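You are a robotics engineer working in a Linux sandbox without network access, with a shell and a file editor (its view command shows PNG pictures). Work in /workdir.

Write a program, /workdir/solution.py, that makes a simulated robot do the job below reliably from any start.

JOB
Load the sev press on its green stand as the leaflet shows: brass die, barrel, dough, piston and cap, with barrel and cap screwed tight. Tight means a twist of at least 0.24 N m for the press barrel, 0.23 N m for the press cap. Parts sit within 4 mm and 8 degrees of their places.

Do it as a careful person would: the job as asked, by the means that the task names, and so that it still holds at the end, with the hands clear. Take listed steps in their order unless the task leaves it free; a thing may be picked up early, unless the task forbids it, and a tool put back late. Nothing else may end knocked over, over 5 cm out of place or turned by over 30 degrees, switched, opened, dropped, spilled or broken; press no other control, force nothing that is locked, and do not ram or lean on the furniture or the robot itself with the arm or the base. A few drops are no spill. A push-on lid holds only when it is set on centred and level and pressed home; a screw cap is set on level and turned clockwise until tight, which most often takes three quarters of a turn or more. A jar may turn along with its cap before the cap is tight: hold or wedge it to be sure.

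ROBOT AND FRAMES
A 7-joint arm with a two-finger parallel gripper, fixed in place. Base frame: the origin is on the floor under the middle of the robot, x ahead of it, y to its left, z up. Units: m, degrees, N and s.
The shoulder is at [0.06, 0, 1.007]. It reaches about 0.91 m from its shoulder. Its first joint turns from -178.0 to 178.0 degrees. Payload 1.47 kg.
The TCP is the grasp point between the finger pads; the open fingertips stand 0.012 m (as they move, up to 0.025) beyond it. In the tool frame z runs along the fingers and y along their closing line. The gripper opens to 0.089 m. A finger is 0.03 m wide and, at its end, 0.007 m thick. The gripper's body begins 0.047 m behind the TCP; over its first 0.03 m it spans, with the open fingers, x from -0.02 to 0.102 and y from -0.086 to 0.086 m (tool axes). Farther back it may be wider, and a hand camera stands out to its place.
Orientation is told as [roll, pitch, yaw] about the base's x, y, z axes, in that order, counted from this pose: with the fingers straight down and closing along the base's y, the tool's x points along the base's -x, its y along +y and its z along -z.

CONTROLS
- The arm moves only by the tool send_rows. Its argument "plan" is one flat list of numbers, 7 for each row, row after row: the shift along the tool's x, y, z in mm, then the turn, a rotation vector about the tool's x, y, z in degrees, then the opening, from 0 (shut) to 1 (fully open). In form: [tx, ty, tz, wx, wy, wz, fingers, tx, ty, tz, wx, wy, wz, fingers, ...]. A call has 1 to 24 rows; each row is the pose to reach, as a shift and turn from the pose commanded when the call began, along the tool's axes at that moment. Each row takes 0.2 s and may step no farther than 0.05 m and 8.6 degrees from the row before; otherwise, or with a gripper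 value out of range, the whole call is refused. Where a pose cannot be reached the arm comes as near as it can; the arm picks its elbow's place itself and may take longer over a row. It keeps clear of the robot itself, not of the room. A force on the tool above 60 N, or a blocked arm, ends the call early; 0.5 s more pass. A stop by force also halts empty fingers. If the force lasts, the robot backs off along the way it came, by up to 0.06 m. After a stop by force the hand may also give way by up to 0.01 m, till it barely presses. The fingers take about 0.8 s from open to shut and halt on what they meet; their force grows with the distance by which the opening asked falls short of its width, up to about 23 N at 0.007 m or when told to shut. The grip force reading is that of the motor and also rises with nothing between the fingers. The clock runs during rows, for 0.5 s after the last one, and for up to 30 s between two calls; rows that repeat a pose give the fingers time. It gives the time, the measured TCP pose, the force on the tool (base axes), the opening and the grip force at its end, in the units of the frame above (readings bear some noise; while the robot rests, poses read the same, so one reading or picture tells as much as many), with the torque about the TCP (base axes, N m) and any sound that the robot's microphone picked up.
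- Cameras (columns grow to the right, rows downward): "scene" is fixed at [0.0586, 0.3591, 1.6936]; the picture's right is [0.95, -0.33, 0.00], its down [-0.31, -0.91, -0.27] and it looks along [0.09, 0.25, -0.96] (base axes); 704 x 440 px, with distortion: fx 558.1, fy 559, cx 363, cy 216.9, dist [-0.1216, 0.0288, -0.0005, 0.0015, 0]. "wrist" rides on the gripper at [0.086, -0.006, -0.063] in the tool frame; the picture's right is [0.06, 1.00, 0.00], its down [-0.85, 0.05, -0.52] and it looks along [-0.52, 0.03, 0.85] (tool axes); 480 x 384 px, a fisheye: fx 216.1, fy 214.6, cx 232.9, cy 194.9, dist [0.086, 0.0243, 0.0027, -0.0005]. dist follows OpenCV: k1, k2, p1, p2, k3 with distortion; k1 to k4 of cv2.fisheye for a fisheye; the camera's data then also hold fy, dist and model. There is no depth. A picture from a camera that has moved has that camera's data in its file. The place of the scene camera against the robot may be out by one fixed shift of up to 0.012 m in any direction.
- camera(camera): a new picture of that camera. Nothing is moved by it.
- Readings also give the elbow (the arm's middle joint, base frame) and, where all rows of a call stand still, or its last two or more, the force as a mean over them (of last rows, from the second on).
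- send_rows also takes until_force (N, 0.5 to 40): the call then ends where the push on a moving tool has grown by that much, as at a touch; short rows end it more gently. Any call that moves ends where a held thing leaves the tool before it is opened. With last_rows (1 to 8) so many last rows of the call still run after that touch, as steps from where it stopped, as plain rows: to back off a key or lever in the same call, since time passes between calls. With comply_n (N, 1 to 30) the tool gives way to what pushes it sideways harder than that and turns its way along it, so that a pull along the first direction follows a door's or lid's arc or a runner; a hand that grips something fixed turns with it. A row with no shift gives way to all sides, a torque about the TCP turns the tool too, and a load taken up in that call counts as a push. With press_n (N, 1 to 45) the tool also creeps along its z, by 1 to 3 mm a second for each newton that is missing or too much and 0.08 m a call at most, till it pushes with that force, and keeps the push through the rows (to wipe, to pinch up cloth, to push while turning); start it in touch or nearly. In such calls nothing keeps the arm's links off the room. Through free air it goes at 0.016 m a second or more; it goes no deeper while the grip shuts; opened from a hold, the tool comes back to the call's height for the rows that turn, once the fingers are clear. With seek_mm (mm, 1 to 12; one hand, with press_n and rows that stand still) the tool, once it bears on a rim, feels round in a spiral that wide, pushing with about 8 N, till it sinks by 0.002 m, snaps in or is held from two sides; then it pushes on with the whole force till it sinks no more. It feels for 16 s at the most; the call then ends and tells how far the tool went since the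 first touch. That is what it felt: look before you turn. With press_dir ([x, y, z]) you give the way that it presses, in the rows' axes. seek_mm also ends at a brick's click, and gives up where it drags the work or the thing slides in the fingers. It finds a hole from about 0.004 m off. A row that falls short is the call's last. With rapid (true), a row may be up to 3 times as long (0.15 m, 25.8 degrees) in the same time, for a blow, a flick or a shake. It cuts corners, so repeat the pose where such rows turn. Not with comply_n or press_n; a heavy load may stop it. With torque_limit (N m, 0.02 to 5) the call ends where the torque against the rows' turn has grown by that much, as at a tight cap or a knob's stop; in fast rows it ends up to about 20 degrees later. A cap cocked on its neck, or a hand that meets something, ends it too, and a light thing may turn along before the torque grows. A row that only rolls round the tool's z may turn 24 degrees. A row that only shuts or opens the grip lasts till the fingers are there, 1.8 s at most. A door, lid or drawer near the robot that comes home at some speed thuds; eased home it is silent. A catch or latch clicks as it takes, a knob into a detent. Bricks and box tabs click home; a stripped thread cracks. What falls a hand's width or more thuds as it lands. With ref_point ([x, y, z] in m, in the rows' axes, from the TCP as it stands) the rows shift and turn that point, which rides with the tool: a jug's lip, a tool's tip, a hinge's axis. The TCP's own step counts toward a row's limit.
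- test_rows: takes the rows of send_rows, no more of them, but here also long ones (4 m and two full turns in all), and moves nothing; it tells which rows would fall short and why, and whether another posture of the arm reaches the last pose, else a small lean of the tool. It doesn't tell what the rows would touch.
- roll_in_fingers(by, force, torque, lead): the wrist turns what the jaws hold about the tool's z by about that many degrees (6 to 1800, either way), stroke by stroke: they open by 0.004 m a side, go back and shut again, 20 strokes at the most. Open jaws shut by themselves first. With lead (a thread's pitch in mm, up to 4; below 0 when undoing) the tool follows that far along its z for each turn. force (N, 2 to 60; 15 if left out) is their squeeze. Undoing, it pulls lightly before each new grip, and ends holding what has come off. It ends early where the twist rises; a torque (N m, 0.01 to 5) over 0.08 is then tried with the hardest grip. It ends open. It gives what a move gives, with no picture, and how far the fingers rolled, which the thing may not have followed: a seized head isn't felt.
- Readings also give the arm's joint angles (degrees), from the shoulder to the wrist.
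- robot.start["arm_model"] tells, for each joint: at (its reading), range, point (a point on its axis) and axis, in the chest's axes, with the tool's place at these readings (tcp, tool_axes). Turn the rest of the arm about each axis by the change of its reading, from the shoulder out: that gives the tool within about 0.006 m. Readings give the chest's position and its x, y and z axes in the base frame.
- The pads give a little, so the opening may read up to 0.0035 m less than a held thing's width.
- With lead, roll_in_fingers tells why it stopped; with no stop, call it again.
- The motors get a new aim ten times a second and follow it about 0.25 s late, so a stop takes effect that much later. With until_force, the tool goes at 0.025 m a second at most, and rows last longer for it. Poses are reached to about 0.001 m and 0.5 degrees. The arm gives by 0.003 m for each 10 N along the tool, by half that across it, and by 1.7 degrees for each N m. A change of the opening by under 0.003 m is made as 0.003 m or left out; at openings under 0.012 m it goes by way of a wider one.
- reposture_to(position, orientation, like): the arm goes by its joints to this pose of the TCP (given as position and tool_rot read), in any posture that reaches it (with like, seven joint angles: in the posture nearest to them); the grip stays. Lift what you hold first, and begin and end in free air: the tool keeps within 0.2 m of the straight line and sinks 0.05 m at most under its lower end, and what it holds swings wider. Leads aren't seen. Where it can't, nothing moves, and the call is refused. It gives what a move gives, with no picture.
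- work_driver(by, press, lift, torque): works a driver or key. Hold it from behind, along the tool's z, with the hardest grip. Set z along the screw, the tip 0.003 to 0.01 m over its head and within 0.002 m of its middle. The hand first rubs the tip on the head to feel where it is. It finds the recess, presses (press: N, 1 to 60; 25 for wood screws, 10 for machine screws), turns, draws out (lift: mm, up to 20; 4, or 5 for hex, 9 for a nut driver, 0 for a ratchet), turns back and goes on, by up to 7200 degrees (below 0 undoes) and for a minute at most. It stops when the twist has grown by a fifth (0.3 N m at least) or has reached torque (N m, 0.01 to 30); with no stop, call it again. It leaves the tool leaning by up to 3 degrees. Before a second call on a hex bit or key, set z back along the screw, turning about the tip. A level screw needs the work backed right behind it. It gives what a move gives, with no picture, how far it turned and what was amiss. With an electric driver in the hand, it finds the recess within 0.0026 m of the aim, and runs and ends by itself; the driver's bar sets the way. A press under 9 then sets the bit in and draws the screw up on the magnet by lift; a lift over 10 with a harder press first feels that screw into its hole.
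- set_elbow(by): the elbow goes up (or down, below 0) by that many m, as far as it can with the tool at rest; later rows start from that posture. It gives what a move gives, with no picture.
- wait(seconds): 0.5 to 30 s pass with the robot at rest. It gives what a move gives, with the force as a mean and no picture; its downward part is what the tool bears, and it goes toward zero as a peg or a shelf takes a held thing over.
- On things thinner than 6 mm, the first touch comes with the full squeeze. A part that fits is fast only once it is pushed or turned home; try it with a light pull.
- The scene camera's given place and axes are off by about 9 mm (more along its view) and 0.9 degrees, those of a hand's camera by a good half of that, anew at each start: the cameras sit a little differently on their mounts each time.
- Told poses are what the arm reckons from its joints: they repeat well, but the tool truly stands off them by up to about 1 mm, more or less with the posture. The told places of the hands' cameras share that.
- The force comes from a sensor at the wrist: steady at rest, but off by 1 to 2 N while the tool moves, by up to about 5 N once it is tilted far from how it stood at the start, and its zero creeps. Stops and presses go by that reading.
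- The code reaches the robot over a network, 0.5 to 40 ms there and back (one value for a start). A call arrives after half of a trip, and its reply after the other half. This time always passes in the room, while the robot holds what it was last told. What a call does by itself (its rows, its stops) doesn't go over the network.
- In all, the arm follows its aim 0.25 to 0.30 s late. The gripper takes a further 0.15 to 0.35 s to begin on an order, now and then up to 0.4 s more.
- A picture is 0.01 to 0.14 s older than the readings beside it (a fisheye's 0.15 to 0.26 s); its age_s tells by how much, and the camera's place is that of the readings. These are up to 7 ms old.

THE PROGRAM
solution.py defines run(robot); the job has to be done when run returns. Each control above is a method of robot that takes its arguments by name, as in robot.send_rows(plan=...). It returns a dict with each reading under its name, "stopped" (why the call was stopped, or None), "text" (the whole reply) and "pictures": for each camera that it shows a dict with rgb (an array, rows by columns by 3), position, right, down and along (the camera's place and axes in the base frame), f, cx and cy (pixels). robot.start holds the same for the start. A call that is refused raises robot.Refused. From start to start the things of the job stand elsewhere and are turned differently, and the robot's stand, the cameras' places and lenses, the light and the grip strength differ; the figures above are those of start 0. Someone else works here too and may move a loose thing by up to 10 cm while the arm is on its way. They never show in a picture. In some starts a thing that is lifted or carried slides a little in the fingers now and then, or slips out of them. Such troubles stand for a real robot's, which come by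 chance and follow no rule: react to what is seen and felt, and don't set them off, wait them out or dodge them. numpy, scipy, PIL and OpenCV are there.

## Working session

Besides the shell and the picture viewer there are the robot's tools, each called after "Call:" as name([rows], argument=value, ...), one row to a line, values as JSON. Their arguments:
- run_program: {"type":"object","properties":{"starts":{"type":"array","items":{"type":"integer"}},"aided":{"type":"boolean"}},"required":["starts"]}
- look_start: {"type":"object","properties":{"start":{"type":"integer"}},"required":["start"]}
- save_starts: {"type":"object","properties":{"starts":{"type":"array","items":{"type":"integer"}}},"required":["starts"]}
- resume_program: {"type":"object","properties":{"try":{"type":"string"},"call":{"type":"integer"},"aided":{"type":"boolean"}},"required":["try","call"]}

Start 0 reads:
t: 0.0
position: [-0.123, 0.4492, 1.055]
tool_rot: [0.0, -0.1, 0.0]
wrist_force: [0.0, 0.0, 0.0]
torque: [0.0, 0.0, 0.0]
grip_width: 0.0888
gripper_force: 0.1
joint angles: [111.6, 1.0, 0.6, 101.3, -0.1, 77.7, -67.8]
elbow: [0.0381, 0.054, 1.2988]
chest position: [-0.0, 0.0, 1.0072]
chest axes: [[1.0, 0.0, 0.0], [0.0, 1.0, 0.0], [0.0, 0.0, 1.0]]
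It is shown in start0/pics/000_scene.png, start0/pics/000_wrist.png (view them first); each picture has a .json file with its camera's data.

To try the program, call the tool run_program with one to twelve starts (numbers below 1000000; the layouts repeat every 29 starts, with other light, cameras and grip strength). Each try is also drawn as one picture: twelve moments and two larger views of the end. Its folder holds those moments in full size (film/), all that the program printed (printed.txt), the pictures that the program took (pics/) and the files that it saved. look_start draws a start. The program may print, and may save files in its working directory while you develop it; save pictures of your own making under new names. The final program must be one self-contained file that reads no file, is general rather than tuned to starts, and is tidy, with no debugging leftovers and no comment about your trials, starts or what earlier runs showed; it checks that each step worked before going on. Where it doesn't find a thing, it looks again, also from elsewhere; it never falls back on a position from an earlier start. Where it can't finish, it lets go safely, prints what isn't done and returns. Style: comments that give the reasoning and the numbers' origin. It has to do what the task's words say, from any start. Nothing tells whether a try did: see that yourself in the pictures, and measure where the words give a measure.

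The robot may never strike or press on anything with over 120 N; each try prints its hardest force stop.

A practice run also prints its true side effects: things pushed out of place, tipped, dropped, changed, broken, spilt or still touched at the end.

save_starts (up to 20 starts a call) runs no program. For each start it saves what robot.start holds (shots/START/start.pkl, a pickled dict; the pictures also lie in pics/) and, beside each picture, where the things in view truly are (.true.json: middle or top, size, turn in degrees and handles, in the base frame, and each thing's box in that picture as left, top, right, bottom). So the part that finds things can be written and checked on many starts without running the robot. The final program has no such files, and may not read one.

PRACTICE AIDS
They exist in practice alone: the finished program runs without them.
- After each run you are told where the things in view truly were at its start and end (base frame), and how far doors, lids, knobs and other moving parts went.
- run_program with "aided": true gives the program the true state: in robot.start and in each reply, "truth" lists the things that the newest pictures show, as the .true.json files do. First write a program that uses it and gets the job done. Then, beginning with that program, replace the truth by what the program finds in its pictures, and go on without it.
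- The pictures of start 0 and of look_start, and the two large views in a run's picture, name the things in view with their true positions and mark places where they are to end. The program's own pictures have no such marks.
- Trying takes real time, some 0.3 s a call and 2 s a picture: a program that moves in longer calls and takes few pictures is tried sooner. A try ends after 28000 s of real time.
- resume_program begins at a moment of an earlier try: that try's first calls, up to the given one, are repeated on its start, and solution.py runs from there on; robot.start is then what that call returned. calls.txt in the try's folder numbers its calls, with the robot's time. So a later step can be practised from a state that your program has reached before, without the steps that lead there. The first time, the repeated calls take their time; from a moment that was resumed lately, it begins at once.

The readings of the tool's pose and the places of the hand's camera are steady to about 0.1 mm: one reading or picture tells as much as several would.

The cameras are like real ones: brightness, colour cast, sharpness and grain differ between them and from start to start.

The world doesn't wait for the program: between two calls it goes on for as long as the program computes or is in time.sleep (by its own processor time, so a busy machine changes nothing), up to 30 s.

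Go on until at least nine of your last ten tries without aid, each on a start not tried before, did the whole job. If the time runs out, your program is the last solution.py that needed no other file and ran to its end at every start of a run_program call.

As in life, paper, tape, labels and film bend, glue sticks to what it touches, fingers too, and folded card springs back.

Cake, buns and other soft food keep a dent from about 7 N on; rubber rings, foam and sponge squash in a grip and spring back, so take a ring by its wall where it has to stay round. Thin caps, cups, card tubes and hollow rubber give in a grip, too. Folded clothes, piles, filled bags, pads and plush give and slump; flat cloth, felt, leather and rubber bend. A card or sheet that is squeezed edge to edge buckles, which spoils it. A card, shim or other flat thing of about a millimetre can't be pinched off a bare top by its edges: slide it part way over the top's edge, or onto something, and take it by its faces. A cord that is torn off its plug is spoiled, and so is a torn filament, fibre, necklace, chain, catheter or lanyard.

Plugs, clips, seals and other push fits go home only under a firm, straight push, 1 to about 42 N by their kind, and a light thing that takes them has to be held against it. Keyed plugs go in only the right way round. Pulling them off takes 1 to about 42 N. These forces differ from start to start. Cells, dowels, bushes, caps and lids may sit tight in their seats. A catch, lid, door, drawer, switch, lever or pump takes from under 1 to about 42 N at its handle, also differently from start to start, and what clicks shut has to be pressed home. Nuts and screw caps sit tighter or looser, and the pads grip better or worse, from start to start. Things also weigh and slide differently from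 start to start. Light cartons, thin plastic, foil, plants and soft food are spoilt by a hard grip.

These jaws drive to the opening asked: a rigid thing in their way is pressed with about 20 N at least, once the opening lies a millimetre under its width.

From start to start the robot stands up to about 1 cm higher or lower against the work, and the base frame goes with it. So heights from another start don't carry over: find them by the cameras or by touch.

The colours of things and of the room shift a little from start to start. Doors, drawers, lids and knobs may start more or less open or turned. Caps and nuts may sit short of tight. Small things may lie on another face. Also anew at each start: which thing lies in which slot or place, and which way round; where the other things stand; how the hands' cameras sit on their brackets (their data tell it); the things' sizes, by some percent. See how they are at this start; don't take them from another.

```bash
cd /workdir; ls -laR . | head -50; cat start0/pics/*.json; nproc; free -g; python3 -c "import cv2, scipy, numpy; print(cv2.__version__, scipy.__version__, numpy.__version__)"
```

```text
.:
total 16
drwxr-xr-x  4 agent agent 4096 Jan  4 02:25 .
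drwxr-xr-x 22 root  root  4096 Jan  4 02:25 ..
drwxr-xr-x  2 agent agent 4096 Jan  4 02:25 pics
drwxr-xr-x  3 agent agent 4096 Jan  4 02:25 start0

./pics:
total 8
drwxr-xr-x 2 agent agent 4096 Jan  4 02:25 .
drwxr-xr-x 4 agent agent 4096 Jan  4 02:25 ..

./start0:
total 12
drwxr-xr-x 3 agent agent 4096 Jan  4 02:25 .
drwxr-xr-x 4 agent agent 4096 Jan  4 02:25 ..
drwxr-xr-x 2 agent agent 4096 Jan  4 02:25 pics

./start0/pics:
total 760
drwxr-xr-x 2 agent agent   4096 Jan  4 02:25 .
drwxr-xr-x 3 agent agent   4096 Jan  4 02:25 ..
-rw-r--r-- 1 agent agent    277 Jan  1  1970 000_scene.json
-rw-r--r-- 1 agent agent 462122 Jan  1  1970 000_scene.png
-rw-r--r-- 1 agent agent    273 Jan  1  1970 000_wrist.json
-rw-r--r-- 1 agent agent 296721 Jan  1  1970 000_wrist.png
{"position": [0.0586, 0.3591, 1.6936], "right": [0.9455, -0.3255, 0.0], "down": [-0.3137, -0.9111, -0.2675], "along": [0.0871, 0.2529, -0.9636], "f": 558.1, "cx": 363.0, "cy": 216.9, "fy": 559.0, "dist": [-0.1216, 0.0288, -0.0005, 0.0015, 0], "model": "radial", "age_s": 0.055}{"position": [-0.2077, 0.4443, 1.1179], "right": [-0.0556, 0.9984, -0.0043], "down": [0.8485, 0.0494, 0.5268], "along": [0.5263, 0.0257, -0.85], "f": 216.1, "cx": 232.9, "cy": 194.9, "fy": 214.6, "dist": [0.086, 0.0243, 0.0027, -0.0005], "model": "fisheye", "age_s": 0.178}2
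               total        used        free      shared  buff/cache   available
Mem:               3           0           3           0           0           3
Swap:              0           0           0
4.12.0 1.16.1 2.3.5
```

View /workdir/start0/pics/000_scene.png

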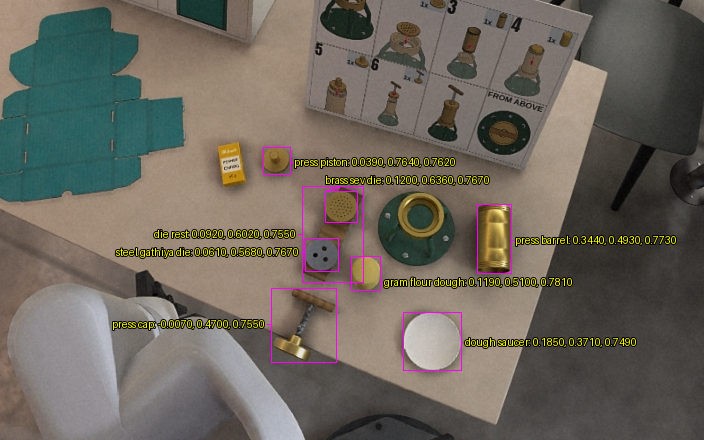

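View /workdir/start0/pics/000_wrist.png

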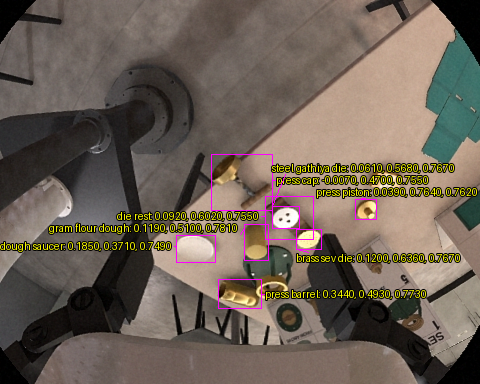

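Call:
save_starts(starts=[0,1,2,3,4,5,6,7,8,9,10,11,12,13,14,15,16,17,18,19])

```text
shots/0: start.pkl, pics/000_scene.true.json, pics/000_wrist.true.json
shots/1: start.pkl, pics/000_scene.true.json, pics/000_wrist.true.json
shots/2: start.pkl, pics/000_scene.true.json, pics/000_wrist.true.json
shots/3: start.pkl, pics/000_scene.true.json, pics/000_wrist.true.json
shots/4: start.pkl, pics/000_scene.true.json, pics/000_wrist.true.json
shots/5: start.pkl, pics/000_scene.true.json, pics/000_wrist.true.json
shots/6: start.pkl, pics/000_scene.true.json, pics/000_wrist.true.json
shots/7: start.pkl, pics/000_scene.true.json, pics/000_wrist.true.json
shots/8: start.pkl, pics/000_scene.true.json, pics/000_wrist.true.json
shots/9: start.pkl, pics/000_scene.true.json, pics/000_wrist.true.json
shots/10: start.pkl, pics/000_scene.true.json, pics/000_wrist.true.json
shots/11: start.pkl, pics/000_scene.true.json, pics/000_wrist.true.json
shots/12: start.pkl, pics/000_scene.true.json, pics/000_wrist.true.json
shots/13: start.pkl, pics/000_scene.true.json, pics/000_wrist.true.json
shots/14: start.pkl, 
shots/15: start.pkl, pics/000_scene.true.json, pics/000_wrist.true.json
start 16: the simulator could not run this start; take another
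shots/17: start.pkl, pics/000_scene.true.json, pics/000_wrist.true.json
shots/18: start.pkl, pics/000_scene.true.json, pics/000_wrist.true.json
shots/19: start.pkl, pics/000_scene.true.json, pics/000_wrist.true.json
```

Call:
look_start(start=1)

```text
t: 0.0
position: [0.1756, 0.4303, 1.0682]
tool_rot: [0.0, 0.0, 0.0]
wrist_force: [0.0, 0.0, 0.0]
torque: [0.0, 0.0, 0.0]
grip_width: 0.0888
gripper_force: 0.0
joint angles: [74.3, -6.6, 0.6, 107.5, 0.1, 79.0, -105.1]
elbow: [0.064, 0.0181, 1.304]
chest position: [0.0002, 0.0001, 1.0071]
chest axes: [[1.0, 0.0004, 0.0], [-0.0004, 1.0, 0.0], [0.0, 0.0, 1.0]]
pictures: runs/002_start1/pics/000_scene.png, runs/002_start1/pics/000_wrist.png
```

```bash
cd /workdir; ls shots/0 shots/0/pics shots/14 shots/14/pics; cat shots/0/pics/000_scene.true.json; echo; cat shots/0/pics/000_wrist.true.json; python3 -c "
import pickle
s=pickle.load(open('shots/0/start.pkl','rb'))
for k,v in s.items():
    if k!='pictures': print(k,':',v)
for k,v in s['pictures'].items():
    print(k,{a:(b if a!='rgb' else b.shape) for a,b in v.items()})
"
```

```text
shots/0:
pics
start.pkl

shots/0/pics:
000_scene.json
000_scene.png
000_scene.true.json
000_wrist.json
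000_wrist.png
000_wrist.true.json

shots/14:
pics
start.pkl

shots/14/pics:
000_scene.json
000_scene.png
000_wrist.json
000_wrist.png
{"time_s": 0.0, "things": [{"name": "brass sev die", "centre": [0.12, 0.636, 0.767], "size": [0.055, 0.055, 0.004], "yaw": 32.0, "tilt": 0, "foot_top_z": [0.765, 0.77], "box": [325, 191, 357, 222]}, {"name": "gram flour dough", "centre": [0.119, 0.51, 0.781], "size": [0.046, 0.045, 0.071], "yaw": -71.0, "tilt": 0, "foot_top_z": [0.745, 0.816], "box": [351, 256, 380, 290]}, {"name": "press piston", "centre": [0.039, 0.764, 0.762], "size": [0.048, 0.048, 0.033], "yaw": 93.0, "tilt": 0, "foot_top_z": [0.745, 0.778], "box": [263, 147, 290, 174]}, {"name": "press barrel", "centre": [0.344, 0.493, 0.773], "size": [0.056, 0.056, 0.108], "yaw": -114.0, "tilt": 90, "foot_top_z": [0.745, 0.801], "box": [477, 204, 511, 273]}, {"name": "press cap", "centre": [-0.007, 0.47, 0.755], "size": [0.076, 0.064, 0.104], "yaw": 137.0, "tilt": 93, "foot_top_z": [0.72, 0.79], "box": [271, 288, 336, 362]}, {"name": "steel gathiya die", "centre": [0.061, 0.568, 0.767], "size": [0.055, 0.055, 0.004], "yaw": 47.0, "tilt": 0, "foot_top_z": [0.765, 0.77], "box": [305, 238, 338, 271]}, {"name": "die rest", "centre": [0.092, 0.602, 0.755], "size": [0.043, 0.167, 0.02], "yaw": -43.0, "tilt": 0, "foot_top_z": [0.745, 0.765], "box": [302, 186, 363, 282]}, {"name": "dough saucer", "centre": [0.185, 0.371, 0.749], "size": [0.095, 0.09, 0.009], "yaw": 72.0, "tilt": 0, "foot_top_z": [0.745, 0.754], "box": [403, 312, 461, 370]}]}
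{"time_s": 0.0, "things": [{"name": "brass sev die", "centre": [0.12, 0.636, 0.767], "size": [0.055, 0.055, 0.004], "yaw": 32.0, "tilt": 0, "foot_top_z": [0.765, 0.77], "box": [296, 229, 321, 249]}, {"name": "gram flour dough", "centre": [0.119, 0.51, 0.781], "size": [0.046, 0.045, 0.071], "yaw": -71.0, "tilt": 0, "foot_top_z": [0.745, 0.816], "box": [244, 224, 268, 260]}, {"name": "press piston", "centre": [0.039, 0.764, 0.762], "size": [0.048, 0.048, 0.033], "yaw": 93.0, "tilt": 0, "foot_top_z": [0.745, 0.778], "box": [355, 199, 376, 219]}, {"name": "press barrel", "centre": [0.344, 0.493, 0.773], "size": [0.056, 0.056, 0.108], "yaw": -114.0, "tilt": 90, "foot_top_z": [0.745, 0.801], "box": [218, 279, 261, 308]}, {"name": "press cap", "centre": [-0.007, 0.47, 0.755], "size": [0.076, 0.064, 0.104], "yaw": 137.0, "tilt": 93, "foot_top_z": [0.72, 0.79], "box": [211, 154, 272, 210]}, {"name": "steel gathiya die", "centre": [0.061, 0.568, 0.767], "size": [0.055, 0.055, 0.004], "yaw": 47.0, "tilt": 0, "foot_top_z": [0.765, 0.77], "box": [272, 206, 299, 228]}, {"name": "die rest", "centre": [0.092, 0.602, 0.755], "size": [0.043, 0.167, 0.02], "yaw": -43.0, "tilt": 0, "foot_top_z": [0.745, 0.765], "box": [265, 196, 313, 239]}, {"name": "dough saucer", "centre": [0.185, 0.371, 0.749], "size": [0.095, 0.09, 0.009], "yaw": 72.0, "tilt": 0, "foot_top_z": [0.745, 0.754], "box": [176, 235, 215, 262]}]}stopped : None
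text : t: 0.0
position: [-0.123, 0.4492, 1.055]
tool_rot: [0.0, -0.1, 0.0]
wrist_force: [0.0, 0.0, 0.0]
torque: [0.0, 0.0, 0.0]
grip_width: 0.0888
gripper_force: 0.1
joint angles: [111.6, 1.0, 0.6, 101.3, -0.1, 77.7, -67.8]
elbow: [0.0381, 0.054, 1.2988]
chest position: [-0.0, 0.0, 1.0072]
chest axes: [[1.0, 0.0, 0.0], [0.0, 1.0, 0.0], [0.0, 0.0, 1.0]]
t : 0.0
position : [-0.123, 0.4492, 1.055]
tool_rot : [0.0, -0.1, 0.0]
wrist_force : [0.0, 0.0, 0.0]
torque : [0.0, 0.0, 0.0]
grip_width : 0.0888
gripper_force : 0.1
joint angles : [111.6, 1.0, 0.6, 101.3, -0.1, 77.7, -67.8]
elbow : [0.0381, 0.054, 1.2988]
chest position : [-0.0, 0.0, 1.0072]
chest axes : [[1.0, 0.0, 0.0], [0.0, 1.0, 0.0], [0.0, 0.0, 1.0]]
arm_model : {'at': [111.6, 1.04, 0.61, 101.26, -0.08, 77.68, -67.78], 'range': [[-175.0, 175.0], [-116.0, 118.0], [-175.0, 175.0], [-3.0, 181.0], [-175.0, 175.0], [-95.0, 178.0], [-175.0, 175.0]], 'point': [[0.06, 0.0, 0.0], [0.06, 0.0, 0.0], [0.0581, 0.0049, 0.293], [0.0382, 0.0535, 0.292], [-0.0945, 0.3786, 0.2948], [-0.0945, 0.3786, 0.2948], [-0.1232, 0.449, 0.1978]], 'axis': [[0.0, 0.0, 1.0], [-0.9298, -0.3681, 0.0], [-0.0067, 0.0168, 0.9998], [-0.9258, -0.378, 0.0002], [-0.3694, 0.9046, -0.213], [-0.9257, -0.3783, -0.0012], [0.001, 0.0008, -1.0]], 'slides': [False, False, False, False, False, False, False], 'tcp': [-0.123, 0.4492, 0.048], 'tool_axes': [[-1.0, -0.0001, -0.001], [-0.0001, 1.0, 0.0008], [0.001, 0.0008, -1.0]]}
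scene {'position': array([0.0586, 0.3591, 1.6936]), 'right': array([ 0.9455, -0.3255,  0.    ]), 'down': array([-0.3137, -0.9111, -0.2675]), 'along': array([ 0.0871,  0.2529, -0.9636]), 'f': 558.1, 'cx': 363.0, 'cy': 216.9, 'fy': 559.0, 'dist': array([-0.1216,  0.0288, -0.0005,  0.0015,  0.    ]), 'model': 'radial', 'age_s': 0.055, 'rgb': (440, 704, 3)}
wrist {'position': array([-0.2077,  0.4443,  1.1179]), 'right': array([-0.0556,  0.9984, -0.0043]), 'down': array([0.8485, 0.0494, 0.5268]), 'along': array([ 0.5263,  0.0257, -0.85  ]), 'f': 216.1, 'cx': 232.9, 'cy': 194.9, 'fy': 214.6, 'dist': array([ 0.086 ,  0.0243,  0.0027, -0.0005]), 'model': 'fisheye', 'age_s': 0.178, 'rgb': (384, 480, 3)}
```

View /workdir/runs/002_start1/pics/000_scene.png

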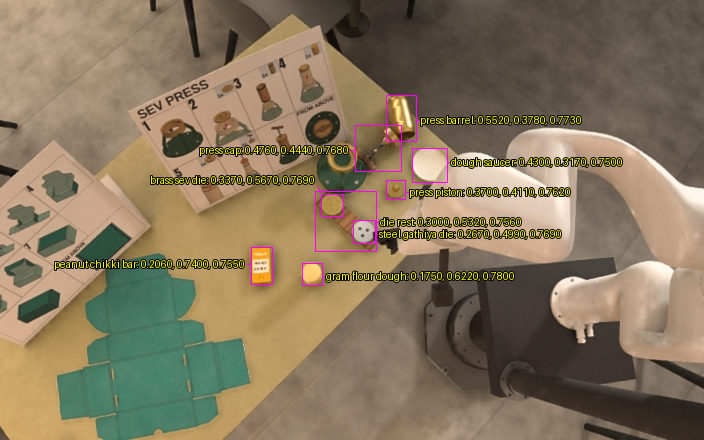

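Call:
save_starts(starts=[20,21,22,23,24,25,26,27,28,45,43,29,30,31,32,33,34,35,36,37])

```text
shots/20: start.pkl, pics/000_scene.true.json, pics/000_wrist.true.json
shots/21: start.pkl, pics/000_scene.true.json, pics/000_wrist.true.json
shots/22: start.pkl, pics/000_scene.true.json, pics/000_wrist.true.json
shots/23: start.pkl, pics/000_scene.true.json, pics/000_wrist.true.json
shots/24: start.pkl, 
shots/25: start.pkl, pics/000_scene.true.json, pics/000_wrist.true.json
shots/26: start.pkl, pics/000_scene.true.json, pics/000_wrist.true.json
shots/27: start.pkl, pics/000_scene.true.json, pics/000_wrist.true.json
shots/28: start.pkl, pics/000_scene.true.json, pics/000_wrist.true.json
shots/45: start.pkl, pics/000_scene.true.json, pics/000_wrist.true.json
shots/43: start.pkl, 
shots/29: start.pkl, pics/000_scene.true.json, pics/000_wrist.true.json
shots/30: start.pkl, pics/000_scene.true.json, pics/000_wrist.true.json
shots/31: start.pkl, pics/000_scene.true.json, pics/000_wrist.true.json
shots/32: start.pkl, pics/000_scene.true.json, pics/000_wrist.true.json
shots/33: start.pkl, pics/000_scene.true.json, pics/000_wrist.true.json
shots/34: start.pkl, pics/000_scene.true.json, pics/000_wrist.true.json
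shots/35: start.pkl, pics/000_scene.true.json, pics/000_wrist.true.json
shots/36: start.pkl, pics/000_scene.true.json, pics/000_wrist.true.json
shots/37: start.pkl, pics/000_scene.true.json, pics/000_wrist.true.json
```

```bash
cd /workdir; mkdir -p dev; cat > dev/sheet.py <<'E'
import cv2, numpy as np, sys, os
def sheet(files, out, cols=2, scale=1.0, labels=None):
    ims=[]
    for i,f in enumerate(files):
        im=cv2.imread(f) if isinstance(f,str) else f
        im=cv2.resize(im,None,fx=scale,fy=scale,interpolation=cv2.INTER_CUBIC if scale>1 else cv2.INTER_AREA)
        lab=labels[i] if labels else (f if isinstance(f,str) else '')
        cv2.putText(im,str(lab),(3,14),0,0.45,(0,255,255),1)
        ims.append(im)
    h=max(i.shape[0] for i in ims); w=max(i.shape[1] for i in ims)
    rows=(len(ims)+cols-1)//cols
    S=np.zeros((rows*h,cols*w,3),np.uint8)
    for i,im in enumerate(ims):
        S[(i//cols)*h:(i//cols)*h+im.shape[0],(i%cols)*w:(i%cols)*w+im.shape[1]]=im
    cv2.imwrite(out,S)
if __name__=='__main__':
    sheet(sys.argv[4:],sys.argv[1],int(sys.argv[2]),float(sys.argv[3]))
E
python3 dev/sheet.py pics/s1.png 3 0.9 shots/{2,3,4,5,6,7,8,9,10}/pics/000_scene.png
python3 dev/sheet.py pics/s2.png 3 0.9 shots/{11,12,13,14,15,17,18,19,0}/pics/000_scene.png
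```

```text
(no output)
```

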